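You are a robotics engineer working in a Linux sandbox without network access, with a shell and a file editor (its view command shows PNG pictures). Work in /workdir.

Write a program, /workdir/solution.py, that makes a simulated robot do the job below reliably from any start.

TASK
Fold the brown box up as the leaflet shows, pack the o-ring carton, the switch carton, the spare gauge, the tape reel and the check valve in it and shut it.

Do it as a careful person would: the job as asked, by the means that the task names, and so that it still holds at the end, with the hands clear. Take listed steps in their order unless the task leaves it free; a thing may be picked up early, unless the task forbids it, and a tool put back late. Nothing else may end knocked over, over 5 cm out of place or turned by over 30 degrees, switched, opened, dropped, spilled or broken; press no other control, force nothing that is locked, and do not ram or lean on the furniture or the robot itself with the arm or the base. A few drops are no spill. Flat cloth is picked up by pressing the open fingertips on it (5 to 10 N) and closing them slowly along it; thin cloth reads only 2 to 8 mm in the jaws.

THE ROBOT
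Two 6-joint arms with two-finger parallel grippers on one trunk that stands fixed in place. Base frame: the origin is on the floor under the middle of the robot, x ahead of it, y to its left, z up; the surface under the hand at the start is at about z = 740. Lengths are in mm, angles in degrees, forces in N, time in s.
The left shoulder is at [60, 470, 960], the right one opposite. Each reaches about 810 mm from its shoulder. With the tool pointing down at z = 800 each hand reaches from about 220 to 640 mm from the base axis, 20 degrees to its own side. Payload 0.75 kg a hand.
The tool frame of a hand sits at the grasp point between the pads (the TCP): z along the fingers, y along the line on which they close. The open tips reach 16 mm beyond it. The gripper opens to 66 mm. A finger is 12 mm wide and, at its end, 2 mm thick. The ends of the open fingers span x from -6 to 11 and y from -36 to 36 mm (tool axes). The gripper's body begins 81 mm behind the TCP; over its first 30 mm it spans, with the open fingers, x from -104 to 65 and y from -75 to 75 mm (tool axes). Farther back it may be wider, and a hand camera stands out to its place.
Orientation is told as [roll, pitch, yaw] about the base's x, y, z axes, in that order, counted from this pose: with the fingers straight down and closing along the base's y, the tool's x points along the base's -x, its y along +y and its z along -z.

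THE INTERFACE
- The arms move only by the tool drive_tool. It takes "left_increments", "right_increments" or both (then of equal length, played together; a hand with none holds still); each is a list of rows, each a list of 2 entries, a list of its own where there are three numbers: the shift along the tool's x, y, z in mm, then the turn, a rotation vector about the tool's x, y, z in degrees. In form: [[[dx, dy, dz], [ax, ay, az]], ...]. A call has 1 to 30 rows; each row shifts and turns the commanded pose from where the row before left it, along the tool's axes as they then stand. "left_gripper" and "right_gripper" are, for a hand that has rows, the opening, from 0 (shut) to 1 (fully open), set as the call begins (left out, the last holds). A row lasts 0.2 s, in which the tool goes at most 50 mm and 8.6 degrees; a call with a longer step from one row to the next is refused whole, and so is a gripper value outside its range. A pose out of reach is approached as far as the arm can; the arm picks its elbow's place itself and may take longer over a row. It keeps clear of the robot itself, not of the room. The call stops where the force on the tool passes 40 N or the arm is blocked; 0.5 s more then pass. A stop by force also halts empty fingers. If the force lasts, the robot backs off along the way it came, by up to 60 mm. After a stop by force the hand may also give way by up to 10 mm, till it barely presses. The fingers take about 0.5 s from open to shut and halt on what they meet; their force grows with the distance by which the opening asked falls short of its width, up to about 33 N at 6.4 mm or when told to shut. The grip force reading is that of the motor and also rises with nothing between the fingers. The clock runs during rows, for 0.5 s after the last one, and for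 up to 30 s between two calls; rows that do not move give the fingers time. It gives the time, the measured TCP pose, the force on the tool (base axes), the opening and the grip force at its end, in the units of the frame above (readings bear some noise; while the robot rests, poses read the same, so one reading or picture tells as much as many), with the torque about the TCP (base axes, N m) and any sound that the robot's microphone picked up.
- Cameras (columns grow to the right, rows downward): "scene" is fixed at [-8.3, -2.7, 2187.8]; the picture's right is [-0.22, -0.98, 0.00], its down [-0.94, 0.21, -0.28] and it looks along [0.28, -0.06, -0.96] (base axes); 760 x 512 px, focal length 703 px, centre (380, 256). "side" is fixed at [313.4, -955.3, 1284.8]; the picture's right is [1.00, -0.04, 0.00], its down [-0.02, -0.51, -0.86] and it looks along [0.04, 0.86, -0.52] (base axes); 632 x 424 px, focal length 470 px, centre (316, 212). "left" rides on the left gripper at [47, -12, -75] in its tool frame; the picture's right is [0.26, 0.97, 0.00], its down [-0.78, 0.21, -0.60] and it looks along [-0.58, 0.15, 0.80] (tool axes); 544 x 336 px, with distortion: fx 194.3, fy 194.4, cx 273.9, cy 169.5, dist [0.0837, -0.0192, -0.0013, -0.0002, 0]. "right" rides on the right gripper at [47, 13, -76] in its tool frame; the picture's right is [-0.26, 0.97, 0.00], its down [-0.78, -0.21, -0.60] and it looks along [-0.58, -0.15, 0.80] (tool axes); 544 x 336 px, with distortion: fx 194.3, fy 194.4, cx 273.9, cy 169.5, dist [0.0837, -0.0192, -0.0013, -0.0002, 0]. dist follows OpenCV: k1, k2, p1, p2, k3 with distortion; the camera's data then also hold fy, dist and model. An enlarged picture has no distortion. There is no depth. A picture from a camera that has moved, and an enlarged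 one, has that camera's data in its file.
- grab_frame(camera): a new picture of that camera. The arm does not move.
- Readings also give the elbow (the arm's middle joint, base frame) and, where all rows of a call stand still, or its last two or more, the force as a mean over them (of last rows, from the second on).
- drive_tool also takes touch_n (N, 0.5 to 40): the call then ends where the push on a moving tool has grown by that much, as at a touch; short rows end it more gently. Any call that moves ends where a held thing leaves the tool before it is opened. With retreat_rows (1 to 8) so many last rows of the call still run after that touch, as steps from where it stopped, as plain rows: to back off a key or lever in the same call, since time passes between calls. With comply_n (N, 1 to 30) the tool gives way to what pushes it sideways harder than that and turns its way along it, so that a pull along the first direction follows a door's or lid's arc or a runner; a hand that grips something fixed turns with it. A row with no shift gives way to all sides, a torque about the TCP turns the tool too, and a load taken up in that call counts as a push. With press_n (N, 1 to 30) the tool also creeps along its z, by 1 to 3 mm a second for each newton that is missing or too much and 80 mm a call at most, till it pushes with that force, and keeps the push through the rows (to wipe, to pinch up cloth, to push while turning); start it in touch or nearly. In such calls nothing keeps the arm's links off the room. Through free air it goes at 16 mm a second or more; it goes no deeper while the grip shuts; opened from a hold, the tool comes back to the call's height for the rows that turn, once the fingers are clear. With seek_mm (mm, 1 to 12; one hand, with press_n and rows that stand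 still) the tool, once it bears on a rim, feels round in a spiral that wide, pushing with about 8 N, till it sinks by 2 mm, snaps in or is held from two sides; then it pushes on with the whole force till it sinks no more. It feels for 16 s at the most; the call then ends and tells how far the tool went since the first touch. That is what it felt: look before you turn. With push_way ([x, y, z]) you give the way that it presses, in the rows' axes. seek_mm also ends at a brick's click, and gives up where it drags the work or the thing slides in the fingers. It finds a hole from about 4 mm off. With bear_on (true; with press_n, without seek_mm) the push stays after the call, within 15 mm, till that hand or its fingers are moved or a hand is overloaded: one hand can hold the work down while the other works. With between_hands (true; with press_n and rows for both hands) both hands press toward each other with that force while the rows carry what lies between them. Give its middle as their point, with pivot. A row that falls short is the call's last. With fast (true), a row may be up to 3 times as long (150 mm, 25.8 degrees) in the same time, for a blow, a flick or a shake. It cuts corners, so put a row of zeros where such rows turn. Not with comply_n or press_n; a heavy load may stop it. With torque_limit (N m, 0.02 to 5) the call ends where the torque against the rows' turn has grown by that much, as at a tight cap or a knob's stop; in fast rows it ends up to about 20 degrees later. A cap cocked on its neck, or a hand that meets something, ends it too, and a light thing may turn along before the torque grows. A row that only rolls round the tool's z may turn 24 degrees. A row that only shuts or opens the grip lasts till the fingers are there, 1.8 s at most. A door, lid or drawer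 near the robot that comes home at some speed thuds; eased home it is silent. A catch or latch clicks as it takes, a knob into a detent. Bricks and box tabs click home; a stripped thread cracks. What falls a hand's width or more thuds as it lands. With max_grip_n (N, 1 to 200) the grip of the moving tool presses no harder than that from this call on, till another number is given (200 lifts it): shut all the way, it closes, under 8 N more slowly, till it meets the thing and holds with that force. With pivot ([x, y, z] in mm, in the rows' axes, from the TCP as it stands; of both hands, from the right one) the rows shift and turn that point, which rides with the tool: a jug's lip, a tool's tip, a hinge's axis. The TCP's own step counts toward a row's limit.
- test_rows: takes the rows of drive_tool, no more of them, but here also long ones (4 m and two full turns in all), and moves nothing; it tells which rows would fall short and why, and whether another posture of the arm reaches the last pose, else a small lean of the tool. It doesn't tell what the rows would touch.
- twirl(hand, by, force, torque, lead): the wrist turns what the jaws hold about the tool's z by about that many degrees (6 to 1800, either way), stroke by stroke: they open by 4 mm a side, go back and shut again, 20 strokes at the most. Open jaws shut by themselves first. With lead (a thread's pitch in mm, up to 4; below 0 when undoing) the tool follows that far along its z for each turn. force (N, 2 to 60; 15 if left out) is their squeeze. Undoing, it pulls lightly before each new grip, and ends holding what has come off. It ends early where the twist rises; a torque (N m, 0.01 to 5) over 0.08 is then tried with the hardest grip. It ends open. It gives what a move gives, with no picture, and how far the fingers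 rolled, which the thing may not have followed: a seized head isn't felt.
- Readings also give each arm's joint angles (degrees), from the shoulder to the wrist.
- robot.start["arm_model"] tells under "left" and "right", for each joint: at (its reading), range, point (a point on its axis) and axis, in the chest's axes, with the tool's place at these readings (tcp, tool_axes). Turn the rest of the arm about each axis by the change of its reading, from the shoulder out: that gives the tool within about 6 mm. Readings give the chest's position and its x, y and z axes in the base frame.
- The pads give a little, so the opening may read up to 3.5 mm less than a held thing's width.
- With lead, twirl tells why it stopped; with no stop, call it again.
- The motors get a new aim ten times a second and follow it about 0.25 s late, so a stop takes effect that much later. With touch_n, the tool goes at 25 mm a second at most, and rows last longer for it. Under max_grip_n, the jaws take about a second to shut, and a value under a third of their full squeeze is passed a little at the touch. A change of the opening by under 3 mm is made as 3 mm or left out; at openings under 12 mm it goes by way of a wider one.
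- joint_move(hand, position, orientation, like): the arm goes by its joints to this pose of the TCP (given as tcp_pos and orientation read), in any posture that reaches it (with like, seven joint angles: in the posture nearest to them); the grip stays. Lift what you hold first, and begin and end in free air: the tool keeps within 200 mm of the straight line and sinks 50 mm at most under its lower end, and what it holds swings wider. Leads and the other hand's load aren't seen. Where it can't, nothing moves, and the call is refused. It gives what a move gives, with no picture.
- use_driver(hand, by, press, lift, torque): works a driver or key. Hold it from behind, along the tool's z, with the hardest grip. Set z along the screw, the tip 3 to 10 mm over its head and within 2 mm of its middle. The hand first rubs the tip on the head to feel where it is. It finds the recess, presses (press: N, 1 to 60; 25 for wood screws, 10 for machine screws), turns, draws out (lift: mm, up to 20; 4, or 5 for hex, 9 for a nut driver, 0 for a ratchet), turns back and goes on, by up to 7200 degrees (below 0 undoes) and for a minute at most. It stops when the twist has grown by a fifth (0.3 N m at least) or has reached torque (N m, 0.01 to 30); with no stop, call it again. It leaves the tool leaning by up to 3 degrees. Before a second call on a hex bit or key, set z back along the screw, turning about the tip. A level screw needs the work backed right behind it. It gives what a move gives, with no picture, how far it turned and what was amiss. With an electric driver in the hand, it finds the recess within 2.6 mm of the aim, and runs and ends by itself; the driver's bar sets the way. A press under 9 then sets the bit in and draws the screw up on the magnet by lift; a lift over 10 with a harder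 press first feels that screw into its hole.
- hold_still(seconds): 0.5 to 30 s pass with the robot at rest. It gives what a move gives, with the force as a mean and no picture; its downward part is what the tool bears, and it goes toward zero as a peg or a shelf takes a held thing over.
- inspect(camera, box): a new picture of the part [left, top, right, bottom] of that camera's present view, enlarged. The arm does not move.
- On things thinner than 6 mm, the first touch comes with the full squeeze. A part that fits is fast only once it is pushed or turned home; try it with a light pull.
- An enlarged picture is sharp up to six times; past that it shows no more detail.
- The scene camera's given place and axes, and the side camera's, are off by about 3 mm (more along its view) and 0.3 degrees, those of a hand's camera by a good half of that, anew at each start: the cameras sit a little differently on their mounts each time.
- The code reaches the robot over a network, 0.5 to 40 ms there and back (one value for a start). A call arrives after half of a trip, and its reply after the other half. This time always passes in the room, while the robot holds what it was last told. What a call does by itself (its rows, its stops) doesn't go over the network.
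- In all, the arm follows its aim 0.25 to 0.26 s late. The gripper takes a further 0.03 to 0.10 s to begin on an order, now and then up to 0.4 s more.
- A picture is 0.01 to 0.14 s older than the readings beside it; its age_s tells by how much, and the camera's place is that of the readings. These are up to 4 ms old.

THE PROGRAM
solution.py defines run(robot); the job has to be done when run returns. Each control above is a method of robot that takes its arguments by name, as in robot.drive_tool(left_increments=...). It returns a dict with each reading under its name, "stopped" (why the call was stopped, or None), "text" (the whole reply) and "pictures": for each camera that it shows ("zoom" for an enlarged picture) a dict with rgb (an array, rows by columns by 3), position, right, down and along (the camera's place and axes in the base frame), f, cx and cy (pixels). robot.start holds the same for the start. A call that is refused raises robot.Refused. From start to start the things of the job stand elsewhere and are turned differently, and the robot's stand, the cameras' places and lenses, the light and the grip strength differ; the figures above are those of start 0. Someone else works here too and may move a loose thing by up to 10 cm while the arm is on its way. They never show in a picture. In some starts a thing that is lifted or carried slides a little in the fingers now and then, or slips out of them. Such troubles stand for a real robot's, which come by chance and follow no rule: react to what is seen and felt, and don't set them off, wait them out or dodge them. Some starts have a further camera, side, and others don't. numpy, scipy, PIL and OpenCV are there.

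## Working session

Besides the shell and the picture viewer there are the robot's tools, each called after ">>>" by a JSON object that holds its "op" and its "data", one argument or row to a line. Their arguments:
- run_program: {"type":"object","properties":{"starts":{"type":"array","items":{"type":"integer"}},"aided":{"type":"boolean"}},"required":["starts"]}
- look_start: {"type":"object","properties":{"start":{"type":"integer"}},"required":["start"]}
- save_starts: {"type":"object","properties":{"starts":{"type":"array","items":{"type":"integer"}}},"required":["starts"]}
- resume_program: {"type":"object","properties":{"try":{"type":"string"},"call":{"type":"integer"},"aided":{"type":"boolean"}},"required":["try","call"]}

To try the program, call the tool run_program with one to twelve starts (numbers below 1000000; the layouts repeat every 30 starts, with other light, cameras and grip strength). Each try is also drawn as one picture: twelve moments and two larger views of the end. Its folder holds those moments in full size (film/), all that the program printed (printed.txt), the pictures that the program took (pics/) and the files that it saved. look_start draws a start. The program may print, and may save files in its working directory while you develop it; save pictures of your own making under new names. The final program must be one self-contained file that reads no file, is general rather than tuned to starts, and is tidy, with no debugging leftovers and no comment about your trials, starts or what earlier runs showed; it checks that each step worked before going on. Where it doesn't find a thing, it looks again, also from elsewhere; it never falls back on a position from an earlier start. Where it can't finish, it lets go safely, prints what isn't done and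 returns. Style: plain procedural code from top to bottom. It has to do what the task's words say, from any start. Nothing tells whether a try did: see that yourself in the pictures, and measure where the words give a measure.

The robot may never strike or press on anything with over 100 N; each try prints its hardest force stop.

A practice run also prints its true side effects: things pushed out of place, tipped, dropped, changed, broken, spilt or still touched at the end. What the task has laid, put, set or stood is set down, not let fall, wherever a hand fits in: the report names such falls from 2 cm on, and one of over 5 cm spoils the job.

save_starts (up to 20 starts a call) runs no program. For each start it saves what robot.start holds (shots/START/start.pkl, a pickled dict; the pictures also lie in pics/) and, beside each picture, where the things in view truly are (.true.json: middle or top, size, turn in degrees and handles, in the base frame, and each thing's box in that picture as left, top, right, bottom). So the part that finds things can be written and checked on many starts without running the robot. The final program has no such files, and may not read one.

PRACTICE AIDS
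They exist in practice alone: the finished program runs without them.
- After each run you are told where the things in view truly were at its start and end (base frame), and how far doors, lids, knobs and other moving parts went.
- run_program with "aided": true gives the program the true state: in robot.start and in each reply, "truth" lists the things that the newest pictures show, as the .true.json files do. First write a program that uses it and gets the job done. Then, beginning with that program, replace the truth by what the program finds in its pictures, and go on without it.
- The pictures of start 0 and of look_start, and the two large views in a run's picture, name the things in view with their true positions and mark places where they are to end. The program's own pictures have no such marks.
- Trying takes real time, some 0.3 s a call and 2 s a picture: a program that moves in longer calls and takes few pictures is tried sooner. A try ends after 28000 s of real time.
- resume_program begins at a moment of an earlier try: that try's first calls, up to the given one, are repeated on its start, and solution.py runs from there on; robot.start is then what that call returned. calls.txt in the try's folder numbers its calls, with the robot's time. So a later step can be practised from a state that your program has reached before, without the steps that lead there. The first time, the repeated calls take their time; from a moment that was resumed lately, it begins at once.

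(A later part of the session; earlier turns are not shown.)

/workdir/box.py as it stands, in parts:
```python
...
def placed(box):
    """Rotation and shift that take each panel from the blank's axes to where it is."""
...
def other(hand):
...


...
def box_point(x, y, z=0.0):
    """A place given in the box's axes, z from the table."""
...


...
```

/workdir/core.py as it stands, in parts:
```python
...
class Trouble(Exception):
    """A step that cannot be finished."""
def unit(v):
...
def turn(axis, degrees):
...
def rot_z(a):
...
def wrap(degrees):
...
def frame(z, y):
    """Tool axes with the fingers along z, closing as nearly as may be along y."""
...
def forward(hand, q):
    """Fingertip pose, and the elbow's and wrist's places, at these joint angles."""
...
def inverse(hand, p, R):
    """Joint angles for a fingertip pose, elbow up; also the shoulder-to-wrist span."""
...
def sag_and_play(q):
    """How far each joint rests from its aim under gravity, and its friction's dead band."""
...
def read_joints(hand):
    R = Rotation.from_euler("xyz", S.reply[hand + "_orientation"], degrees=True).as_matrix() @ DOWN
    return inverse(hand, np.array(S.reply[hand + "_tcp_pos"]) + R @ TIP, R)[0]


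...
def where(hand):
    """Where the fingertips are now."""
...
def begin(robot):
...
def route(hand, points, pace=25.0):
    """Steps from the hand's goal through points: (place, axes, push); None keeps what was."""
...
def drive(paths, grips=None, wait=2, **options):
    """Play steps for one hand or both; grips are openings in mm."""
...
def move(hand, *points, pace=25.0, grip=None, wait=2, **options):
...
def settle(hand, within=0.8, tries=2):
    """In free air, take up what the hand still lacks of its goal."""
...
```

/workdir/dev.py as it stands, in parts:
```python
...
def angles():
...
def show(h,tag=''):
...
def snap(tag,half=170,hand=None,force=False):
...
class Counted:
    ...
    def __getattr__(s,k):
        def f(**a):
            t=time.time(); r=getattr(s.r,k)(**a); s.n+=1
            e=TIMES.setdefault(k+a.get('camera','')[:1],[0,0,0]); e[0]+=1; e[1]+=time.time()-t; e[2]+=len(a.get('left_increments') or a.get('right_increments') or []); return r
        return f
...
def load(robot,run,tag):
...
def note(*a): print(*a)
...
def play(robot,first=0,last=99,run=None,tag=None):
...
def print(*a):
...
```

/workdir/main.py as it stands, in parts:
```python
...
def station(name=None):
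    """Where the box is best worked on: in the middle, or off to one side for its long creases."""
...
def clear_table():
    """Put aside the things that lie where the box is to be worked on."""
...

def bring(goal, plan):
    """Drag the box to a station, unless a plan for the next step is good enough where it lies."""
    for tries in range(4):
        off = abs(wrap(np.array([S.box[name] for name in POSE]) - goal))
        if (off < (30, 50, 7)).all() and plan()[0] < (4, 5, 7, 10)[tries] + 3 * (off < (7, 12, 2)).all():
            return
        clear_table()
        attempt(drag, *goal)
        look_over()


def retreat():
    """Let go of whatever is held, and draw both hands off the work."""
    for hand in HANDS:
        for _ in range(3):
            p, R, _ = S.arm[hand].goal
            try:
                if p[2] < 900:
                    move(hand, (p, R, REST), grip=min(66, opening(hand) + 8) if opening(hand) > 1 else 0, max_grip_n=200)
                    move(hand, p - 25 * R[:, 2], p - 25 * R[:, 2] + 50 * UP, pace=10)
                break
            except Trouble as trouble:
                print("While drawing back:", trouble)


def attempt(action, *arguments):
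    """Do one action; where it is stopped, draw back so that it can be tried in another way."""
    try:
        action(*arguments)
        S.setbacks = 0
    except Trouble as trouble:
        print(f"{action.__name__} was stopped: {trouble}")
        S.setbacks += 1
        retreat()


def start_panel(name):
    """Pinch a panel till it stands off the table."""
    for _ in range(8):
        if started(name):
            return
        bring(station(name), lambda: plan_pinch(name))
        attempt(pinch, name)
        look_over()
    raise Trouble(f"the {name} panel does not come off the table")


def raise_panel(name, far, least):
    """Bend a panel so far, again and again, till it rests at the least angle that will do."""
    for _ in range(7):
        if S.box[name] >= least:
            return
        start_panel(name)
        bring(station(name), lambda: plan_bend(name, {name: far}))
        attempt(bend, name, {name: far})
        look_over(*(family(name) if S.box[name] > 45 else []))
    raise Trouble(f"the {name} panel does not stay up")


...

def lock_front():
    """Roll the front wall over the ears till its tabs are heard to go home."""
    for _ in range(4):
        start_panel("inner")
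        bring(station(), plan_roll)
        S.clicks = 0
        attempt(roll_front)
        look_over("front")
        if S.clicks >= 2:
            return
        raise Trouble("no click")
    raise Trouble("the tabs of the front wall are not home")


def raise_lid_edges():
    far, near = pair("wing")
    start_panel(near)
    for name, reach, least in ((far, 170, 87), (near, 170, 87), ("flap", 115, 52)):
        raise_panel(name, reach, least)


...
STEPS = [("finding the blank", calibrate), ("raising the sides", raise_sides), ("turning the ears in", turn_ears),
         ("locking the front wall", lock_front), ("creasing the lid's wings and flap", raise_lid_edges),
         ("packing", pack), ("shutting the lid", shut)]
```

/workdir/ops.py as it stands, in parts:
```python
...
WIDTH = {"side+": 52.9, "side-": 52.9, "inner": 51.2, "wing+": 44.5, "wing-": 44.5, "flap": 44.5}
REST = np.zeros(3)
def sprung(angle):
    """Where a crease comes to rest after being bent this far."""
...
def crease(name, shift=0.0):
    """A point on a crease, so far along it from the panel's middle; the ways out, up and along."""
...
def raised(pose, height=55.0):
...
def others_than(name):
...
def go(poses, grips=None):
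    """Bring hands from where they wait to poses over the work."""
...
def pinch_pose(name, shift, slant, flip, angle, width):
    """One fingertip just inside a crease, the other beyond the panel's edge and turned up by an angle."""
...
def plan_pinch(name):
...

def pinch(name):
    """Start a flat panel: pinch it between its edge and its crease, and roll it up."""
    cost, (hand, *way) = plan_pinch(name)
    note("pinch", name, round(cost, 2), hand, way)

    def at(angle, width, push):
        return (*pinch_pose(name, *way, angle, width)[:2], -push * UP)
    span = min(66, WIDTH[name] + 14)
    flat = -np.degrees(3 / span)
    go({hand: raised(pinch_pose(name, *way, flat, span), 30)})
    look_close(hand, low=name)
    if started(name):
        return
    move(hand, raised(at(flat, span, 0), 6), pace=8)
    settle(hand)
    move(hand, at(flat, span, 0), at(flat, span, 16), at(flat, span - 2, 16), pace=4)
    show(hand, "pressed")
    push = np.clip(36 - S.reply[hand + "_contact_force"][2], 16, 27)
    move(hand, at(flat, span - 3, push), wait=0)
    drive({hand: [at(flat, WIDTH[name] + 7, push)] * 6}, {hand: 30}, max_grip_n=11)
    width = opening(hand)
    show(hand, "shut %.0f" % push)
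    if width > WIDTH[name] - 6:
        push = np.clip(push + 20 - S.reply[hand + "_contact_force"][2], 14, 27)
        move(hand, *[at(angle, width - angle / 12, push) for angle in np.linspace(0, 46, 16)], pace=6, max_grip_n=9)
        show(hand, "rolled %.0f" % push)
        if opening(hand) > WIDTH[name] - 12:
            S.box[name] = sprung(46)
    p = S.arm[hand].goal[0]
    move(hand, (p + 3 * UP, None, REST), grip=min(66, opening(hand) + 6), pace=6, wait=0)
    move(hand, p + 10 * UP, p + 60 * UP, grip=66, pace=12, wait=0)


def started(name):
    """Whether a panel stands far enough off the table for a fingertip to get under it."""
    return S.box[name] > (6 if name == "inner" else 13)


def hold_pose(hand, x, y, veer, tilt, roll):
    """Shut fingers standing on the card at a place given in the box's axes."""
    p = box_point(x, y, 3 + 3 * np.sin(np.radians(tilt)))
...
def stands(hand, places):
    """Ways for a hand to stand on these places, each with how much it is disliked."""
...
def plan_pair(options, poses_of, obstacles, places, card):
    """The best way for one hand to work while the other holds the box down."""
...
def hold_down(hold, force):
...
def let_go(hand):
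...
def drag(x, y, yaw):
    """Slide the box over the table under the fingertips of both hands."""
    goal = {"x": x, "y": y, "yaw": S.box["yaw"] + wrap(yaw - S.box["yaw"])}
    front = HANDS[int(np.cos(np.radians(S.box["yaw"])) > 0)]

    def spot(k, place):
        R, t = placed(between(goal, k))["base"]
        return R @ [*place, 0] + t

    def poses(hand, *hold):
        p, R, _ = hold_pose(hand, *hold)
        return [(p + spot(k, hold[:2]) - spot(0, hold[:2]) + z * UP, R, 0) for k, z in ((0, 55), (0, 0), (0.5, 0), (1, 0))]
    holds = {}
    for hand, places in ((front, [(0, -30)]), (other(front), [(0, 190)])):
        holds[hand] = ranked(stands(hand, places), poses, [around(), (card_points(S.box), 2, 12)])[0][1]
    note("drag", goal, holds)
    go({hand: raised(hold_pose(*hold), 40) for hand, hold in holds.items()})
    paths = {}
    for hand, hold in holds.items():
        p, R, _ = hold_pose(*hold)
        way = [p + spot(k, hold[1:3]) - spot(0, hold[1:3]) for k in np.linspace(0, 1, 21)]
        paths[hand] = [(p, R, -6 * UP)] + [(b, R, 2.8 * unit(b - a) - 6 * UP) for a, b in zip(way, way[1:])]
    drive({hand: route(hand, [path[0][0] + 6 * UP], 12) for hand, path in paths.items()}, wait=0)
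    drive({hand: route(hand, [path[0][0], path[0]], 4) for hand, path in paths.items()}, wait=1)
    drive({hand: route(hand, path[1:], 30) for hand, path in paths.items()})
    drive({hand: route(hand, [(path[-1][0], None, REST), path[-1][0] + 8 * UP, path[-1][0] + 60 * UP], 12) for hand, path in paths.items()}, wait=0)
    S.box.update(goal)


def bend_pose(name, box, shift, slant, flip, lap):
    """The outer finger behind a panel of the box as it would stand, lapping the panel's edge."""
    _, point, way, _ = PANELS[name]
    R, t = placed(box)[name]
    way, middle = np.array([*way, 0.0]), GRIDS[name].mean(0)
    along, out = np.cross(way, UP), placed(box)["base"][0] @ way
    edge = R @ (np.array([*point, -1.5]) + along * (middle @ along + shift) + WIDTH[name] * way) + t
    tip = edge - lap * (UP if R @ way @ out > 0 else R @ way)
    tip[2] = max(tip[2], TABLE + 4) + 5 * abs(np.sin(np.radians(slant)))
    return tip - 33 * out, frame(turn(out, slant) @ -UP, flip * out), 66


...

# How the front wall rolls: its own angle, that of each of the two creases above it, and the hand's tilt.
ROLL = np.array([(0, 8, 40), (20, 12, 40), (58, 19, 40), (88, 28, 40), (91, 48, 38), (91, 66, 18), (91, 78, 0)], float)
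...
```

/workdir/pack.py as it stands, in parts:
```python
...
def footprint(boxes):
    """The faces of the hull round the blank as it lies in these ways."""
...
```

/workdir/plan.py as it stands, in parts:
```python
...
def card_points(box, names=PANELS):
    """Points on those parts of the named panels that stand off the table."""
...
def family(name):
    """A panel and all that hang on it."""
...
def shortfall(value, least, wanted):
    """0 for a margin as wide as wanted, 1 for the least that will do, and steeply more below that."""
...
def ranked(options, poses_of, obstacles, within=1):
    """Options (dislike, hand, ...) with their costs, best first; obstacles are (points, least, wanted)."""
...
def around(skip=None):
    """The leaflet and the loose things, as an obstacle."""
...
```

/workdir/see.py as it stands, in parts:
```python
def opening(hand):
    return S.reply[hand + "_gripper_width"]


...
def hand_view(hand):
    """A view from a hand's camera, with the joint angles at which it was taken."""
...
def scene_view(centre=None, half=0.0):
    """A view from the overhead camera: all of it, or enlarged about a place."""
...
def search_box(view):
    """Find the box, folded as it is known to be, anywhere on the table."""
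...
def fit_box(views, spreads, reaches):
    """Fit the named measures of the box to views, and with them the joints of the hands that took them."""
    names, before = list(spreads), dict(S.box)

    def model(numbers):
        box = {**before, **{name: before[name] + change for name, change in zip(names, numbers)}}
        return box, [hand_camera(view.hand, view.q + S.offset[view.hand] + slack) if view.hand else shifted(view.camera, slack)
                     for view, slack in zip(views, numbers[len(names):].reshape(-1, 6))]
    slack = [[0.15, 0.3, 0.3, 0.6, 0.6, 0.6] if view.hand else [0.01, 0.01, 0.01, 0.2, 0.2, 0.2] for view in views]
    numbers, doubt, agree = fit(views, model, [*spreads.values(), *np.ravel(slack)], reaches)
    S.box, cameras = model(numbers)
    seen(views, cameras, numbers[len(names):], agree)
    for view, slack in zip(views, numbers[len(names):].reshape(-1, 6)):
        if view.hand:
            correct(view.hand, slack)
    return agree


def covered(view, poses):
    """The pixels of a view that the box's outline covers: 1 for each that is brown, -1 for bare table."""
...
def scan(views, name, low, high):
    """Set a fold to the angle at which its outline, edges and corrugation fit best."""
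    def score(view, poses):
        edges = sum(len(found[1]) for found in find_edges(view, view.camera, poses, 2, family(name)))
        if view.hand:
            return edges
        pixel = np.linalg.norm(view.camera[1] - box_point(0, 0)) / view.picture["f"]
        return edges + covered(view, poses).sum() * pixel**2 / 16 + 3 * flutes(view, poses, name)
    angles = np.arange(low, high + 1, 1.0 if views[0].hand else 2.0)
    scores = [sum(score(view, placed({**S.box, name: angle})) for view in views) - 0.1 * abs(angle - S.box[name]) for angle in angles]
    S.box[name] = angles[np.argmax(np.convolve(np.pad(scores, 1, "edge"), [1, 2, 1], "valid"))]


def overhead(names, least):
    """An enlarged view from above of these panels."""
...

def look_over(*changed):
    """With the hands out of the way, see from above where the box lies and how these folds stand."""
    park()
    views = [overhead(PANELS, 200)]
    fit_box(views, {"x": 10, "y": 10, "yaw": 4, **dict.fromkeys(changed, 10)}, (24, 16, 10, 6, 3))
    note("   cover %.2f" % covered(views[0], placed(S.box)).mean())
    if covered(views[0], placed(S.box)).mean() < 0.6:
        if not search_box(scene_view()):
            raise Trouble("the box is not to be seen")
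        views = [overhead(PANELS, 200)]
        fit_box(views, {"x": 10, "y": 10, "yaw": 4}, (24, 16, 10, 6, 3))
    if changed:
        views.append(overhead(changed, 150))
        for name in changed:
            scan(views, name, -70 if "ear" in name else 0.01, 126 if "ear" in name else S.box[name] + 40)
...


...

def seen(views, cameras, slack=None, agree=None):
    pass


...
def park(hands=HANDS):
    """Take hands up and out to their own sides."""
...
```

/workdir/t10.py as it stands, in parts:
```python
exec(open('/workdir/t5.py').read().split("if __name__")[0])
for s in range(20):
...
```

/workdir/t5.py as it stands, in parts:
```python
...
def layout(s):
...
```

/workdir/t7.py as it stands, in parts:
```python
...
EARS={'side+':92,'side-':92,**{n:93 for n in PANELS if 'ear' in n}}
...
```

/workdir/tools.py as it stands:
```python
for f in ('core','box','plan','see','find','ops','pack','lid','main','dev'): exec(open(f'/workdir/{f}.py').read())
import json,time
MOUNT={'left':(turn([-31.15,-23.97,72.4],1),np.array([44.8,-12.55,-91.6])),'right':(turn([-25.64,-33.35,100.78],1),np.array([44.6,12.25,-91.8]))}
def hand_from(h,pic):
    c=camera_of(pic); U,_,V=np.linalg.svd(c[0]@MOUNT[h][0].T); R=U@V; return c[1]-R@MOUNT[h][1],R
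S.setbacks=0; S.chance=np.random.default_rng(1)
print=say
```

```bash
cd /workdir
python3 - <<'E'
import re
s=open('ops.py').read()
a=s.index('def pinch(name):'); b=s.index('def started(name):')
s=s[:a]+'''def pinch(name):
    """Start a flat panel: pinch it between its edge and its crease, and roll it up."""
    cost, (hand, *way) = plan_pinch(name)
    note("pinch", name, round(cost, 2), hand, way)

    def at(angle, width, push):
        return (*pinch_pose(name, *way, angle, width)[:2], -push * UP)
    span = min(66, WIDTH[name] + 14)
    flat = -np.degrees(3 / span)
    go({hand: raised(pinch_pose(name, *way, flat, span), 30)})
    look_close(hand, low=name)
    move(hand, raised(at(flat, span, 0), 6), pace=8)
    settle(hand)
    move(hand, at(flat, span, 0), at(flat, span, 16), at(flat, span - 2, 16), pace=4)
    show(hand, "pressed")
    push = np.clip(36 - S.reply[hand + "_contact_force"][2], 16, 27)
    move(hand, at(flat, span - 3, push), wait=0)
    drive({hand: [at(flat, WIDTH[name] + 7, push)] * 6}, {hand: 25}, max_grip_n=11)
    width = opening(hand)
    show(hand, "shut %.0f" % push)
    if width > WIDTH[name] - 6:
        push, grip = np.clip(push + 22 - S.reply[hand + "_contact_force"][2], 16, 28), S.chance.choice(GRIPS)
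        steps = [at(angle, width - angle / 12, push - 9 * (angle / 46) ** 3) for angle in np.linspace(0, 46, 16)]
        try:
            move(hand, *steps, pace=6, max_grip_n=grip)
        except Trouble as trouble:
            print("The pinch ended early:", trouble)
        show(hand, "rolled %.0f G%.0f" % (push, grip))
        if opening(hand) > WIDTH[name] - 12:
            S.box[name] = 11.0 if name == "inner" else sprung(46)
    elif width > 30:
        S.box[name] = np.degrees(np.arccos((width - 7) / WIDTH[name]))
    p = S.arm[hand].goal[0]
    move(hand, (p + 3 * UP, None, REST), grip=min(66, opening(hand) + 6), pace=6, wait=0)
    move(hand, p + 10 * UP, p + 60 * UP, grip=66, pace=12, wait=0)


GRIPS = (9.0, 12.0, 15.0)


'''+s[b:]
s=s.replace('''    return S.box[name] > (6 if name == "inner" else 13)''','''    return S.box[name] > 10''')
# drag
a=s.index('    holds = {}\n    for hand, places in ((front'); b=s.index('def bend_pose')
s=s[:a]+'''    holds = {}
    for hand, ys in ((front, (-30, -60) if S.box["front"] > 5 else (-60, -110)), (other(front), (220, 265))):
        options = [(dislike + (y == ys[0]) / 2, hand, x, y, *way) for dislike, _, x, y, *way in stands(hand, [(0, y) for y in ys])]
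        holds[hand] = ranked(options, poses, [around(), (card_points(S.box), 2, 12)])[0][1]
    note("drag", np.array(list(goal.values())), holds)
    go({hand: raised(hold_pose(*hold), 40) for hand, hold in holds.items()})
    paths = {}
    for hand, hold in holds.items():
        p, R, _ = hold_pose(*hold)
        way = [p + spot(k, hold[1:3]) - spot(0, hold[1:3]) for k in np.linspace(0, 1, 21)]
        paths[hand] = [(p, R, -7 * UP)] + [(b, R, 2.8 * unit(b - a) - 7 * UP) for a, b in zip(way, way[1:])]
    drive({hand: route(hand, [path[0][0] + 6 * UP], 12) for hand, path in paths.items()}, wait=0)
    drive({hand: route(hand, [path[0][0], path[0]], 4) for hand, path in paths.items()}, wait=1)
    drive({hand: route(hand, path[1:], 30) for hand, path in paths.items()})

    def lack(hand):
        return (paths[hand][-1][0] - where(hand)[0]) * [1, 1, 0]
    for _ in range(3):
        note("   lack", lack("left"), lack("right"), angles())
        if max(np.linalg.norm(lack(hand)) for hand in HANDS) > 4:
            drive({hand: route(hand, [S.arm[hand].goal[0] + np.clip(lack(hand), -20, 20)], 6) for hand in HANDS})
    ends = {hand: paths[hand][-1][0] - lack(hand) for hand in HANDS}
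    drive({hand: route(hand, [(p, None, -7 * UP), (p, None, REST), p + 8 * UP, p + 60 * UP], 12) for hand, p in ends.items()}, wait=0)
    S.box.update(goal)


'''+s[b:]
s=s.replace('''    look_close(hand, low=name)
    if not started(name):
        return
    hold_down(hold, 15)
    hinge''','''    look_close(hand, low=name)
    hold_down(hold, 15)
    hinge''')
a=s.index('# How the front wall rolls')
s=s[:a]+'''# How the front wall rolls: the angles of its three creases, the hand's tilt, and how far from the edge it pushes.
ROLL = np.array([(0, 0, 11, 40, 15), (20, 4, 20, 40, 15), (58, 11, 27, 40, 20), (89, 20, 35, 40, 36),
                 (91, 62, 37, 38, 36), (91, 92, 42, 18, 20), (91, 95, 61, 0, 13)], float)


def roll_state(k):
    *angles, tilt, lap = (np.interp(k, range(len(ROLL)), column) for column in ROLL.T)
    return {**S.box, **{name: max(angle, S.box[name]) for name, angle in zip(("front", "rim", "inner"), angles)}}, tilt, lap


def roll_pose(shift, slant, flip, k, width=None, gap=6):
    """The inner finger on the inner wall's outer face and, without a width, the outer one so far behind the front wall."""
    box, tilt, lap = roll_state(k)
    R, t = placed(box)["inner"]
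    hinge, out, _, along = crease("front")
    T, wall = turn(along, -tilt), -R[:, 1]
    back = turn(along, 22 - tilt) @ UP
    edge = R @ [shift, -197.5, -1.5] + t
    tip = edge - 15 * back + 2 * T @ out if np.cross(wall, back) @ along > 0 else edge - lap * wall
    tip -= back * min(0.0, tip[2] - TABLE - 3)
    if width is None:
        inward = placed(box)["front"][0][:, 2]
        width = min(60.0, gap - ((tip - hinge) @ inward + 1.5) / (T @ out @ inward))
    return tip + T @ out * width / 2, T @ frame(turn(out, slant) @ -UP, flip * out), width, R[:, 2]


def plan_roll():
    def poses(hand, *way):
        path = [roll_pose(*way, k, width)[:3] for k, width in ((0, 0), (1, 0), (2, 60), (3, 60), (4, None), (5, None), (6, None))]
        return [raised(path[0])] + path
    card = np.vstack([card_points(roll_state(k)[0]) for k in (0, 3, 4)])
    options = [((slant / 6) ** 2 + (shift / 60) ** 2, hand, shift, slant, flip)
               for hand in HANDS for shift in (-20, 0, 20) for slant in (-12, -6, 0, 6, 12) for flip in (1, -1)]
    return plan_pair(options, poses, [around(), others_than("front")], [(x, y) for x in (-40, 0, 40) for y in (30, 60)], card)


def roll_front():
    """With the box held down, raise the front wall, roll the inner wall over the ears and squeeze its tabs home."""
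    cost, (hand, *way), hold = plan_roll()
    note("roll", round(cost, 2), hand, way, hold)
    out, fresh = crease("front")[1], S.box["front"] < 25

    def at(k, width, effort=1.0, gap=6):
        p, R, _, push = roll_pose(*way, k, width, gap)
        return p, R, effort * (np.interp(k, (2, 3, 4, 5), (1, 3, 3, 0.5)) * push - 2.0 * max(0.0, 1 - k / 2) * out)
    p, R, _ = at(0, 0) if fresh else at(2, 60)
    go({hand: (p + 10 * out + 40 * UP, R, 0 if fresh else 60), hold[0]: raised(hold_pose(*hold), 70)})
    look_close(hand, low="inner" if fresh else "front")
    hold_down(hold, 15)
    if fresh:
        p, R, _ = at(0, 0)
        move(hand, (p + 10 * out + 20 * UP, R), p + 10 * out, pace=8)
        move(hand, at(0, 0, 0), *[at(k, 0) for k in np.linspace(0, 1.6, 20)], pace=4)
        for k, width in ((1.7, 15), (1.8, 30), (1.9, 45), (2, 60)):
            move(hand, at(k, width), pace=8, grip=width, wait=1)
        snap("open", 150, hand)
        move(hand, *[at(k, 60) for k in np.linspace(2, 3, 16)], pace=5)
        snap("3", 150, hand)
    else:
        for k in (2, 2.25, 2.5, 2.75, 3):
            move(hand, at(k, None, 0, 0), pace=5, grip=roll_pose(*way, k, None, 0)[2], wait=1)
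            snap("again", 150, hand)
    for k in (3.3, 3.6, 4, 4.33, 4.67, 5, 5.33, 5.67, 6):
        move(hand, at(k, None), pace=4, grip=roll_pose(*way, k)[2], wait=1)
        if k in (3.6, 4, 5, 6):
            snap(str(k), 150, hand)
    S.box.update(front=51.0, rim=54.0, inner=60.0, **dict.fromkeys(("side+", "side-", "front ear+", "front ear-"), 90.0))
    move(hold[0], (None, None, -9 * UP), wait=0)
    seat_tabs(hand, *at(6, None)[:2], roll_pose(*way, 6)[2] + 8)
    let_go(hand)
    let_go(hold[0])


def seat_tabs(hand, p, R, width):
    """Squeeze the inner wall against the front wall, draw it down into the slots and press on the rim."""
    hinge, out = crease("front")[:2]
    p = np.array([*p[:2], TABLE + 12])
    move(hand, (p + 2 * out, R, -2 * UP), pace=4, grip=width)
    snap("low", 150, hand)
    show(other(hand), "holder")
    p += out * ((hinge - 3.4 * out - p) @ out)
    for _ in range(3):
        move(hand, (p + 2 * UP, None, REST), pace=3, grip=0, wait=7, max_grip_n=200)
        snap("shut", 150, hand)
        if opening(hand) < 9.6:
            break
        move(hand, p - 4 * UP, grip=opening(hand) + 4, wait=3)
    show(other(hand), "holder")
    move(hand, wait=5, max_grip_n=5)
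    snap("eased", 150, hand)
    move(hand, (p - 3 * UP, None, -8 * UP), pace=2)
    snap("drawn", 150, hand)
    move(hand, (p - 6 * UP, None, -14 * UP), pace=2)
    snap("drawn", 150, hand)
    move(hand, (p - 6 * UP, None, REST), grip=24, wait=3, max_grip_n=200)
    snap("freed", 150, hand)
    move(hand, p + 61 * UP, pace=10, wait=0)
    rim = box_point(0, -81, 57)
    move(hand, rim + 12 * UP, grip=0, wait=5)
    settle(hand)
    move(hand, rim, (rim, None, -22 * UP), pace=3)
    show(hand, "rim")
'''
open('ops.py','w').write(s)

s=open('see.py').read()
a=s.index('def look_over('); b=s.index('def seen(')
s=s[:a]+'''def locate():
    """Fit the box's place to a view from above: how well it fits, the box and the view."""
    view = overhead(PANELS, 200)
    agree = fit_box([view], {"x": 10, "y": 10, "yaw": 4}, (24, 16, 10, 6, 3))
    cover = covered(view, placed(S.box)).mean()
    note("   cover %.2f" % cover)
    return cover + min(sum(agree.values()), 150) / 500, dict(S.box), view


def look_over(*changed):
    """With the hands out of the way, see from above where the box lies and how these folds stand."""
    park()
    best = locate()
    if best[0] < 1.1:
        search_box(scene_view())
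        best = max(best, locate(), key=lambda found: found[0])
    quality, S.box, view = best
    if quality < 0.6:
        raise Trouble("the box is not to be seen")
    if changed:
        views = [view, overhead(changed, 150)]
        for name in changed:
            scan(views, name, -70 if "ear" in name else 0.01, 126 if "ear" in name else 100)
        fit_box(views, {"x": 2, "y": 2, "yaw": 1, **dict.fromkeys(changed, 0.5)}, (4, 3, 2))


def look_close(*hands, low=None):
    """Bring these hands and the box to agree, by the hands' own cameras; a panel that lies low may be off."""
    views, folds = [hand_view(hand) for hand in hands], {name: S.box[name] for name in list(PANELS)[1:]}
    spreads = {name: 8 if name == low else 1 for name, angle in folds.items() if angle or name == low}
    fit_box(views, {"x": 1.5, "y": 1.5, "yaw": 0.4, **spreads}, (10, 6, 4, 3))
    S.box.update(folds)


'''+s[b:]
s=s.replace('''        if view.hand:
            return edges
''','').replace("1.0 if views[0].hand else 2.0","2.0")
open('see.py','w').write(s)

s=open('main.py').read()
a=s.index('def bring('); b=s.index('def attempt(')
s=s[:a]+'''def bring(goal, plan):
    """Drag the box to the best place near a station, unless the next step's plan is as good where it lies."""
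    def cost(x, y, yaw):
        lying, S.box = S.box, {**S.box, "x": x, "y": y, "yaw": yaw}
        zone = footprint([S.box])
        total = plan()[0] + shortfall((S.leaflet[:, :2] @ zone[:, :2].T + zone[:, 2]).max(1).min(), 5, 20)
        S.box = lying
        return total
    for tries in range(4):
        pose = np.array([S.box[name] for name in POSE])
        here = cost(*pose) + S.setbacks // 2 if (abs(wrap(pose - goal)) < (45, 50, 7 + tries)).all() else np.inf
        if here < 2.5:
            return
        there, shift = min((cost(goal[0] + shift, *goal[1:]) + abs(shift) / 30, shift) for shift in (-12, 0, 15, 30))
        if here < there + 1 + tries:
            return
        clear_table()
        attempt(drag, goal[0] + shift, *goal[1:])
        look_over()


def retreat():
    """Let go of whatever is held, and draw both hands off the work."""
    for hand in sorted(HANDS, key=opening, reverse=True):
        for _ in range(3):
            p, R, _ = S.arm[hand].goal
            try:
                if p[2] < 900:
                    move(hand, (p, R, REST), grip=min(66, opening(hand) + 16) if opening(hand) > 1 else 0, wait=4, max_grip_n=200)
                    move(hand, p - 25 * R[:, 2], p - 25 * R[:, 2] + 50 * UP, pace=10)
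                break
            except Trouble as trouble:
                print("While drawing back:", trouble)


'''+s[b:]
s=s.replace('''    for _ in range(8):
        if started(name):''','''    for _ in range(14):
        if started(name):''')
s=s.replace('''        look_over(*(family(name) if S.box[name] > 45 else []))
''','''        look_over(*family(name))
        if S.box[name] < 35:
            S.box.update(dict.fromkeys(family(name), 0.0))
''')
a=s.index('def lock_front('); b=s.index('def raise_lid_edges')
s=s[:a]+'''def lock_front():
    """Roll the front wall over the ears till its tabs are heard to go home."""
    S.clicks = 0
    for _ in range(6):
        start_panel("inner")
        bring(station(), plan_roll)
        attempt(roll_front)
        S.box.update(front=90.0, rim=90.0, inner=90.0)
        look_over("front")
        if S.clicks >= 2 and S.box["front"] > 80:
            S.box["front"] = 90.0
            return
        S.box.update(dict.fromkeys(family("front"), 0.0) if S.box["front"] < 25 else {"rim": 54.0, "inner": 60.0})
    raise Trouble("the tabs of the front wall are not home")


'''+s[b:]
open('main.py','w').write(s)
E
cat > solution.py <<'E'
for f in ('core','box','plan','see','find','ops','pack','lid','main','dev'): exec(open(f'/workdir/{f}.py').read())
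def run(robot):
    run='061_start4' if robot.start['time_s']<1030 else '061_start7'
    play(robot,first=3,last=3,run=run)
E
grep -h 'saved s2' runs/061_start4/log.txt runs/061_start7/log.txt; sed -n '431p' runs/061_start4/calls.txt; grep -n . runs/061_start7/calls.txt | sed -n '444,452p'; head -3 runs/061_start7/calls.txt; cat t7.py | head -30
```

```text
== saved s2 at call 431
== saved s2 at call 452
431 1012.5 s inspect
444:444 1040.7 s drive_tool
445:445 1042.6 s drive_tool
446:446 1045.3 s drive_tool
447:447 1046.4 s drive_tool
448:448 1052.7 s drive_tool
449:449 1053.5 s joint_move
450:450 1054.2 s joint_move
451:451 1054.2 s inspect
452:452 1054.4 s inspect
1 1.3 s joint_move
2 2.0 s joint_move
3 8.3 s drive_tool
exec(open('/workdir/tools.py').read())
import sys
S.leaflet=np.array([(595+.7*z,y,TABLE+z) for y in range(-200,300,10) for z in range(0,200,10)],float); S.things={}
UPS={'side+':92,'side-':92,**{n:-40 for n in PANELS if 'ear' in n}}
EARS={'side+':92,'side-':92,**{n:93 for n in PANELS if 'ear' in n}}
TRAY={**EARS,'front':90,'rim':90,'inner':90}
def at(x,y,yaw,st): S.box={**flat_box(x,y,yaw),**st}
def cost(op,x,y,yaw):
    k,n=op.split(':')
    if k=='pinch': at(x,y,yaw,{} if 'side' in n else EARS if n=='inner' else TRAY); return plan_pinch(n)[0]
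    if k=='bend': at(x,y,yaw,{**({} if 'side' in n else TRAY),n:20}); return plan_bend(n,{n:166 if 'side' in n else 115 if n=='flap' else 170})[0]
    if k=='ear': at(x,y,yaw,UPS); return plan_ear(n,140)[0]
    if k=='squeeze': at(x,y,yaw,{**EARS,n:70}); return plan_squeeze(n)[0]
    if k=='roll': at(x,y,yaw,{**EARS,'inner':10}); return plan_roll()[0]
if __name__=='__main__':
    xs,ys,yaws=eval(sys.argv[1])
    for op in sys.argv[2:]:
        t0=time.time(); print(op,'y=',ys)
        for x in xs: print('  x',x,' | '.join(' '.join('%4.1f'%min(99,cost(op,x,y,yaw)) for y in ys) for yaw in yaws),flush=True)
        print('  t %.0f'%(time.time()-t0))
```

```bash
cd /workdir; cat tools.py | head -20; cat > t13.py <<'E'
exec(open('/workdir/t7.py').read().split("if __name__")[0])
S.table=SimpleNamespace(front=250); S.setbacks=0; S.chance=np.random.default_rng(1)
for st in ({'inner':11},{'front':51,'rim':54,'inner':60}):
    at(372,10,180,{**EARS,**st}); print(plan_roll())
    for k in (0,.5,1,1.6,2,2.5,3,3.3,3.6,4,4.5,5,5.5,6):
        w=0 if k<1.7 else 60 if k<=3 and 'front' not in st else None
        p,R,w,n=roll_pose(0,0,1,k,w,6 if k>3 else 0); B=rot_z(np.pi)
        y=R[:,1]*np.sign(R[:,1]@B[:,1]); f=lambda q:((q-box_point(0,0))@B)[1:].round(0)
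        print(k,'in',f(p+y*w/2),'out',f(p-y*w/2),round(w))
E
python3 t13.py
```

```text
for f in ('core','box','plan','see','find','ops','pack','lid','main','dev'): exec(open(f'/workdir/{f}.py').read())
import json,time
MOUNT={'left':(turn([-31.15,-23.97,72.4],1),np.array([44.8,-12.55,-91.6])),'right':(turn([-25.64,-33.35,100.78],1),np.array([44.6,12.25,-91.8]))}
def hand_from(h,pic):
    c=camera_of(pic); U,_,V=np.linalg.svd(c[0]@MOUNT[h][0].T); R=U@V; return c[1]-R@MOUNT[h][1],R
S.setbacks=0; S.chance=np.random.default_rng(1)
print=say
(np.float64(1.015041462224971), ('left', 0, 0, 1), ('right', 0, 60, 40, 35, 0))
0 in [-196.    3.] out [-196.    3.] 0
0.5 in [-188.   19.] out [-188.   19.] 0
1 in [-177.   41.] out [-177.   41.] 0
1.6 in [-140.   75.] out [-140.   75.] 0
2 in [-115.   84.] out [-161.   45.] 60
2.5 in [-91.  80.] out [-137.   41.] 60
3 in [-74.  71.] out [-120.   33.] 60
3.3 in [-70.  67.] out [-93.  48.] 30
3.6 in [-67.  63.] out [-93.  42.] 33
4 in [-64.  56.] out [-92.  35.] 35
4.5 in [-58.  47.] out [-93.  28.] 40
5 in [-56.  33.] out [-93.  21.] 40
5.5 in [-58.  26.] out [-94.  20.] 36
6 in [-63.  19.] out [-94.  19.] 31
(np.float64(1.024721612982088), ('left', 0, 0, 1), ('right', 0, 60, 40, 35, 0))
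0 in [-84.  60.] out [-84.  60.] 0
0.5 in [-84.  60.] out [-84.  60.] 0
1 in [-84.  60.] out [-84.  60.] 0
1.6 in [-86.  59.] out [-86.  59.] 0
2 in [-81.  59.] out [-109.   35.] 36
2.5 in [-74.  56.] out [-98.  36.] 31
3 in [-67.  54.] out [-89.  36.] 28
3.3 in [-67.  54.] out [-93.  32.] 34
3.6 in [-66.  54.] out [-93.  33.] 34
4 in [-66.  51.] out [-92.  30.] 33
4.5 in [-62.  40.] out [-93.  23.] 35
5 in [-63.  27.] out [-93.  17.] 32
5.5 in [-63.  23.] out [-94.  18.] 32
6 in [-63.  19.] out [-94.  19.] 31
```

```bash
cd /workdir; python3 - <<'E'
s=open('ops.py').read()
s=s.replace("((0, 0), (1, 0), (2, 60), (3, 60), (4, None)","((0, 0), (1, 0), (2, 40), (3, 40), (4, None)")
s=s.replace("at(0, 0) if fresh else at(2, 60)","at(0, 0) if fresh else at(2, 44)").replace("R, 0 if fresh else 60)","R, 0 if fresh else 44)")
s=s.replace("((1.7, 15), (1.8, 30), (1.9, 45), (2, 60))","((1.7, 10), (1.8, 20), (1.9, 30), (2, 40))").replace("*[at(k, 60) for k in np.linspace(2, 3, 16)]","*[at(k, 40) for k in np.linspace(2, 3, 16)]")
open('ops.py','w').write(s)
E
python3 -c "
exec(open('/workdir/tools.py').read())"
```

```text
(no output)
```

>>> {"op": "resume_program", "data": {
  "try": "061_start4",
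  "call": 431,
  "aided": true
}}

```text
start 4: the program ran to its end; ended at 1139 s after 60 calls; force stops 0; side effects: none; picture: runs/062_start4/film.png
truly, at the start (base frame, mm): brown box middle [456.0, -91.0, 741.0], turned 13.0 degrees; o-ring carton middle [393.0, 314.0, 750.0], turned 174.0 degrees; brown box inside top [455.0, -90.0, 743.0], turned 13.0 degrees; switch carton middle [631.0, -283.0, 750.0], turned -103.0 degrees; spare gauge middle [431.0, -486.0, 751.0], turned -89.0 degrees; tape reel middle [401.0, 428.0, 748.0], turned -18.0 degrees; check valve middle [556.0, -348.0, 750.0], turned 71.0 degrees; brown box wall top middle [487.0, -231.0, 741.0], turned to -0.0 degrees (shut 90.0, open 0.0); brown box inner wall middle [493.0, -260.0, 741.0], turned to -0.0 degrees (shut 90.0, open 0.0); brown box front wall middle [480.0, -202.0, 741.0], turned to -0.0 degrees (shut 90.0, open 0.0); brown box left front ear middle [355.0, -229.0, 741.0], turned to -0.0 degrees (shut 90.0, open 0.0); brown box left lid wing middle [292.0, 102.0, 741.0], turned to 0.0 degrees (shut 90.0, open 0.0); brown box lid middle [407.0, 125.0, 741.0], turned to 0.0 degrees (shut 90.0, open 0.0); brown box left back ear middle [306.0, -10.0, 741.0], turned to 0.0 degrees (shut 90.0, open 0.0); brown box back wall middle [431.0, 19.0, 741.0], turned to -0.0 degrees (shut 90.0, open 0.0); brown box left side middle [330.0, -119.0, 741.0], turned to 0.0 degrees (shut 90.0, open 0.0)
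truly, at the end (base frame, mm): brown box middle [377.0, -9.0, 741.0], turned -3.0 degrees; o-ring carton middle [514.0, 423.0, 750.0], turned 174.0 degrees; brown box inside top [377.0, -7.0, 743.0], turned -3.0 degrees; switch carton middle [571.0, -478.0, 750.0], turned -44.0 degrees; spare gauge middle [431.0, -486.0, 751.0], turned -89.0 degrees; tape reel middle [401.0, 428.0, 748.0], turned -18.0 degrees; check valve middle [520.0, -417.0, 750.0], turned 7.0 degrees; brown box lid flap middle [393.0, 316.0, 742.0], turned to 0.0 degrees (shut 90.0, open 0.0)
truly, parts that move: brown box wall top turns from 90 (shut) to 0 (open) degrees: -0 at the start, -0.4 to 97 on the way, 91.9 at the end; brown box inner wall turns from 90 (shut) to 0 (open) degrees: -0 at the start, -0.1 to 110 on the way, 87.3 at the end; brown box front wall turns from 90 (shut) to 0 (open) degrees: -0 at the start, -0.2 to 90.8 on the way, 89.5 at the end; brown box left front ear turns from 90 (shut) to 0 (open) degrees: -0 at the start, -78.8 to 172 on the way, 89.6 at the end; brown box left lid wing turns from 90 (shut) to 0 (open) degrees: 0 at the start, 0 to 0.3 on the way, 0.3 at the end; brown box lid turns from 90 (shut) to 0 (open) degrees: 0 at the start, -0.1 to 0 on the way, -0 at the end; brown box left back ear turns from 90 (shut) to 0 (open) degrees: 0 at the start, -75.8 to 172 on the way, 94.2 at the end; brown box back wall turns from 90 (shut) to 0 (open) degrees: -0 at the start, -0 to 1.1 on the way, -0 at the end
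END rim=92 inner=87 front=90 FE-=90 BE-=94 S-=90 BE+=95 S+=90 FE+=90
```

```bash
cd /workdir/runs; ls -d 06*; cat 062*/log.txt | sed -E 's/ rot \[[^]]*\]//' | cut -c1-170
```

```text
060_start0
060_start13
060_start17
060_start4
060_start7
060_start8
061_start0
061_start1
061_start11
061_start13
061_start15
061_start18
061_start2
061_start3
061_start4
061_start5
061_start7
061_start9
062_start4
pinch inner 0.21 right [0, 4, 1]
look01 r 61 [ 0.  0. -0.  0.  0. -0.] err [ 3.2 -2.6 -0. ] 
pressed r d [ 0.2 -0.5  1.2] F [-1.2 -1.3 18.1] w 64.5 0.0 | 
shut 18 r d [ 0.2 -1.3  0.8] F [-1.1 -3.  20.4] w 57.2 9.8 |  box [374. -22. 742.  -2.]
rolled 22 G15 r d [-0.8 -0.1 -0.3] F [ -2.3 -10.5  24.5] w 47.3 15.1 | rim=4 inner=41 box [377. -13. 742.  -3.]
look02 s 310 [] err [ 3.8 -2.8 -0.2] inner=11(15)
   cover 0.99
roll 1.07 right [0, 0, -1] ('left', 0, 60, -40, 35, 0)
look03 r 72 [-0.   0.1  0.1  0.2  0.1  0.1] err [ 3.9 -2.7 -0.1] 
open r d [ 2.8 -0.4 -0.1] F [-1.4 -3.3  1.5] w 40.3 0.0 | rim=10 inner=39 front=54 box [377.  -6. 741.  -3.]
3 r d [-0.9  3.5  2.1] F [-3.6 -4.9  6.7] w 40.8 1.0 | rim=12 inner=40 front=91
3.6 r d [-0.2  1.5  3.1] F [-4.  -4.9  8.1] w 34.3 1.2 | rim=28 inner=46 FE-=98 FE+=98
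4 r d [-0.2  2.4  3.1] F [-4.7 -1.1  8.1] w 34.8 2.2 | rim=47
5 r d [3.  2.1 3.8] F [-1.3 -1.4  4.9] w 39.0 0.5 | rim=85 inner=43 FE-=93 FE+=93
6 r d [3.1 4.3 5.7] F [-2.8 -2.9  4.6] w 31.2 1.3 | rim=97 inner=48 front=88 FE-=90 S+=90 FE+=90
low r d [0.7 4.7 2.8] F [1.7 2.  4.7] w 39.5 1.0 | inner=53
holder l d [1.2 1.8 1.9] F [-0.8  1.5  4.8] w 0.0 18.9 | 
shut r d [-0.3  5.   2.1] F [ 2.4  4.  -0.8] w 19.5 24.9 | rim=85 inner=80 box [377.  -7. 742.  -3.]
shut r d [ 0.  -0.4  1.8] F [ 0.7  1.3 -1.3] w 10.1 24.0 | rim=70 inner=108 front=90 back=1 box [377.  -8. 743.  -3.]
shut r d [ 0.2 -2.  -3.2] F [ 1.7  3.2 -4.2] w 8.3 25.2 | inner=110 box [377.  -9. 743.  -3.]
holder l d [1.1 1.  2.3] F [-1.  -0.5  5.1] w 0.0 19.4 | 
eased r d [ 0.2 -2.  -2.8] F [ 1.4  2.3 -3.7] w 8.8 6.3 | 
  !! heard: click, click
drawn r d [ 0.1 -2.7 -2.7] F [-0.8  0.5  8.4] w 9.1 5.4 | rim=80 inner=100 back=0 box [377.  -9. 741.  -3.]
drawn r d [ 0.4 -2.7 -2.9] F [-0.   1.3 13.1] w 9.1 5.4 | 
freed r d [ 3.1 -2.6 -1. ] F [ 0.  -0.1 -2.2] w 24.2 0.0 | inner=99 box [377.  -8. 741.  -3.]
rim r d [-0.1  0.1 -3. ] F [ 1.3  2.3 19.7] w 0.0 19.2 | rim=92 inner=88
look04 s 180 [] err [ 3.4 -2.2 -0.1] 
   cover 1.00
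look05 ss 207 [] err [ 3.8 -2.2 -0. ] 
#### done locking the front wall t=1139 real 206 rim=92 inner=87 front=90 FE-=90 BE-=94 S-=90 BE+=95 S+=90 FE+=90
== saved s3 at call 491
TIME {'drive_tool': (52, 193, 460), 'grab_framer': (2, 2, 0), 'joint_move': (3, 3, 0), 'inspects': (3, 3, 0)} cpu 7
END rim=92 inner=87 front=90 FE-=90 BE-=94 S-=90 BE+=95 S+=90 FE+=90
```

```bash
cd /workdir
cat t5.py | head -30; grep -h -A1 '^carry' runs/061_start*/log.txt | grep seen | awk '$2<0.75' | head; grep -h '^  seen' runs/061_start*/log.txt | wc -l; grep -h -A3 '^gripped' runs/061_start*/log.txt | grep -B1 -A2 '!!' | cut -c1-150
```

```text
exec(open('/workdir/tools.py').read())
import glob
BP=json.load(open('boxpose.json'))
def layout(s):
    st=pickle.load(open(f'shots/{s}/start.pkl','rb')); pic=st['pictures']['scene']; view=SimpleNamespace(picture=pic,camera=camera_of(pic))
    TR.clear()
    for f in glob.glob(f'shots/{s}/pics/*.true.json'):
        tr=json.load(open(f)); TR.update({t['name']:t for t in (tr if isinstance(tr,list) else tr['things'])})
    survey(view); true_things(); S.box=flat_box(*(BP[str(s)] if isinstance(BP,dict) else BP[s])[:3])
if __name__=='__main__':
  for s in range(20):
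    layout(s); m=1 if np.cos(np.radians(S.box['yaw']))<0 else -1; Y=180 if m>0 else 0
    zone=footprint([S.box,flat_box(400,m*100,Y),flat_box(385,m*15,Y)]); print(s,np.array([S.box[k] for k in POSE]),len(S.things))
    t0=time.time()
    for n in S.things:
        c=(np.array(S.things[n][:2])@zone[:,:2].T+zone[:,2]).max()
        if c<75:
            p=plan_carry(n,free_places(n,zone),False); print('   move',n[:6],np.array(S.things[n]),'%.1f'%p[0],p[1],p[2],np.array(p[3])); S.things[n]=p[3]
    S.box=flat_box(380,m*10,Y); S.box.update({k:90 for k in PANELS if k not in('base','back','lid')},flap=60)
    for n in S.things:
        p=plan_carry(n,box_places(n),True)
        if p[0]>5:
            q=plan_carry(n,free_places(n,zone),False); print('   stage',n[:6],np.array(S.things[n]),'%.1f -> %.1f'%(p[0],q[0]),q[1],q[2],np.array(q[3])); S.things[n]=q[3]; p=plan_carry(n,box_places(n),True)
        print('   pack',n[:6],'%.1f'%p[0],p[1],p[2],((np.array([*p[3][:2],0])-box_point(0,0))@rot_z(np.radians(Y)))[:2]) if p[0]>2.5 else 0; S.things[n]=p[3]
    print('   t',round(time.time()-t0))
  seen 0.28 [-27.5 -22.2] -78
35
gripped r d [3.9 0.6 3.8] rot [ 0.1 -0.8 -0. ] F [ 3.3  0.7 -0.5] w 29.1 13.9 | 
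  !! stopped in row 27 (right hand): the held thing left the tool; the commanded pose is now the measured one
over r d [ 1.3 -0.7 -0.1] rot [-0.  -0.2 -0. ] F [ 6.1 -1.  -1.7] w 0.5 0.1 | 
things ta [406 425   0][ 5 -3] o- [520 420 174][ 6 -3] sp [ 440 -488  172][ 1 -2] sw [ 571 -480  316][ 0 -2] ch [ 520 -420    6][ 0 -3]
```

```bash
cd /workdir; python3 - <<'E'
s=open('main.py').read()
s=s.replace('''    for _ in range(7):
        if S.box[name] >= least:
            return
''','''    for tries in range(7):
        if S.box[name] >= least - tries:
            return
''').replace("attempt(bend, name, {name: far})","attempt(bend, name, {name: min(170, far + 4 * tries)})")
open('main.py','w').write(s)
s=open('ops.py').read()
s=s.replace('''    for _ in range(3):
        move(hand, (p + 2 * UP, None, REST), pace=3, grip=0''','''    for _ in range(7):
        move(hand, (p + UP, None, REST), pace=3, grip=0''')
open('ops.py','w').write(s)
s=open('see.py').read()
s=s.replace('''    S.box.update(folds)

''','''    S.box.update(folds)
    for view in views:
        inside = covered(view, placed(S.box))
        note("   close %.2f %.2f" % ((inside < 0).sum() / max(1, len(inside)), 1 - (inside > 0).sum() / max(1, (view.brown > 0).sum())))

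''')
open('see.py','w').write(s)
E
cat > t14.py <<'E'
exec(open('/workdir/t5.py').read().split("if __name__")[0])
import sys
class Fake:
    Refused=KeyError
    def __init__(s,start):
        s.start=start; s.r={k:v for k,v in start.items() if k not in('pictures','truth')}; s.r['text']=''; s.r['stopped']=None; s.cmd={}; s.t=0; s.minw=0
    def put(s,h,p,R):
        s.cmd[h]=(p,R); q=inverse(h,p+R@TIP,R)[0]; p,R=forward(h,q+sag_and_play(q)[0])[:2]
        s.r[h+'_tcp_pos']=p-R@TIP; s.r[h+'_orientation']=Rotation.from_matrix(R@DOWN).as_euler('xyz',degrees=True); s.r[h+'_contact_force']=[0,0,20]
    def joint_move(s,hand,position,orientation):
        s.put(hand,np.array(position),Rotation.from_euler('xyz',orientation,degrees=True).as_matrix()@DOWN); s.r['time_s']+=.8; return dict(s.r)
    def drive_tool(s,**a):
        for h in HANDS:
            if h+'_increments' in a:
                p,R=s.cmd[h]; rows=a[h+'_increments']; assert 0<len(rows)<=30
                for d,w in rows:
                    if np.linalg.norm(d)>50 or np.linalg.norm(w)>8.6: say('LONG ROW',h,np.linalg.norm(d),np.linalg.norm(w),sys._getframe(2).f_code.co_name,sys._getframe(3).f_code.co_name)
                    p=p+R@d; R=R@turn(w,1)
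                s.put(h,p,R); n=len(rows)
            if h+'_gripper' in a:
                assert h+'_increments' in a and 0<=a[h+'_gripper']<=1, a[h+'_gripper']
                fn=[sys._getframe(k).f_code.co_name for k in (1,2,3)]
                s.r[h+'_gripper_width']=max(66*a[h+'_gripper'],55 if 'pinch' in fn else THINGS[sys._getframe(3).f_locals['name']][0][1] if fn[2]=='carry' else 8 if 'seat_tabs' in fn else 0)
        s.r['time_s']+=.5+.2*n; return dict(s.r,text='heard: click, click' if 'seat_tabs' in [sys._getframe(k).f_code.co_name for k in (1,2,3)] else '')
def heard(r): pass
def show(*a): pass
def snap(*a,**k): pass
def angles(): return ''
def note(*a):
    if a[0].split()[0] not in ('lack','seen'): say('   ',*[str(x).replace('np.float64','')[:60] for x in a[:5]])
def look_over(*c):
    park()
    for n in c:
        if 'side' in n and S.box[n]>80 and len(c)==3: S.box.update({k:-40 for k in c[1:]}); S.box[n]=91
def look_close(*a,**k): pass
def find_things(): park()
def hand_view(h): return None
def refine(v,name,found,half): return (.9,*found[1:])
for st in map(int,sys.argv[1:]):
    layout(st); start=pickle.load(open(f'shots/{st}/start.pkl','rb')); begin(Fake(start)); park(); say('=====',st)
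    for what,step in STEPS[1:]:
        t0=time.time(); step(); say('##',what,round(S.reply['time_s']),'cpu',round(time.time()-t0))
E
python3 t14.py 15 2>&1 | tail -60
```

```text
===== 15
    carry switch carton 0.17 right (0, 0, 0, 0)
    carry o-ring carton 0.18 left (0, 0, 0, 0)
    carry check valve 0.35 right (0, 0, 0, 0)
    drag [ 477.9   90.  -180. ] {'left': ('left', 0, -110, 0, 15, -90), 'right': ('right', 0
    pinch side+ 0.24 left [70, 0, 1]
    drag [ 405.  110. -180.] {'left': ('left', 0, -110, 20, 15, 0), 'right': ('right', 0,
    pinch side- 1.15 left [-70, 4, 1]
    bend side- 0.99 left [-35, -7, -1]
    bend side+ 1.12 right [-35, -21, -1]
## raising the sides 338 cpu 12
    drag [ 376.   10. -180.] {'left': ('left', 0, -110, -20, 15, -90), 'right': ('right',
    ear front ear- 0.77 ('left', -40, 12, -1) ('right', 55, 55, 20, 15, 90)
    squeeze front ear- 0.34 left [-8, -1]
    ear back ear- 1.05 ('right', 40, 12, 1) ('left', 55, -55, -20, 15, -90)
    squeeze back ear- 0.56 right [16, 1]
    ear front ear+ 2.93 ('left', 0, 12, -1) ('right', 0, 55, 40, 45, 0)
    squeeze front ear+ 0.84 left [0, -1]
    ear back ear+ 3.17 ('right', -40, 12, 1) ('left', 0, -55, -40, 45, 90)
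    squeeze back ear+ 0.73 right [0, 1]
## turning the ears in 730 cpu 65
    pinch inner 0.19 left [0, -4, -1]
    roll 1.0 left [0, 0, 1] ('right', 0, 60, 40, 35, 0)
## locking the front wall 845 cpu 3
    drag [ 469.5   90.  -180. ] {'left': ('left', 0, -60, -40, 25, -90), 'right': ('right', 
    pinch wing+ 0.05 right [-20, 0, -1]
    drag [ 405.  110. -180.] {'left': ('left', 0, -30, 40, 15, 90), 'right': ('right', 0,
    pinch wing- 1.01 right [45, 0, -1]
    bend wing- 1.27 right [20, 7, -1]
    bend wing+ 1.38 left [10, 35, -1]
    drag [ 376.   10. -180.] {'left': ('left', 0, -30, -40, 15, 0), 'right': ('right', 0,
    pinch flap 0.02 right [0, 0, -1]
    bend flap 1.82 right [0, 0, 1]
## creasing the lid's wings and flap 1154 cpu 14
    carry tape reel 0.0 left (0, 0, 0, 0)
    carry o-ring carton 0.0 left (0, 0, 0, 0)
    carry spare gauge 0.99 right (180, 20, 0, -15)
    carry spare gauge 0.09 right (180, 0, 0, 0)
    carry switch carton 0.46 right (0, 0, 0, 0)
    carry check valve 0.58 right (0, 0, 0, 0)
## packing 1418 cpu 3
    lift 0.76 right [0, 15, 14, 1] ('left', 0, 50, 180)
    lid 10.3 [0, 57, 180] [0, 50, 180]
## shutting the lid 1531 cpu 1
```

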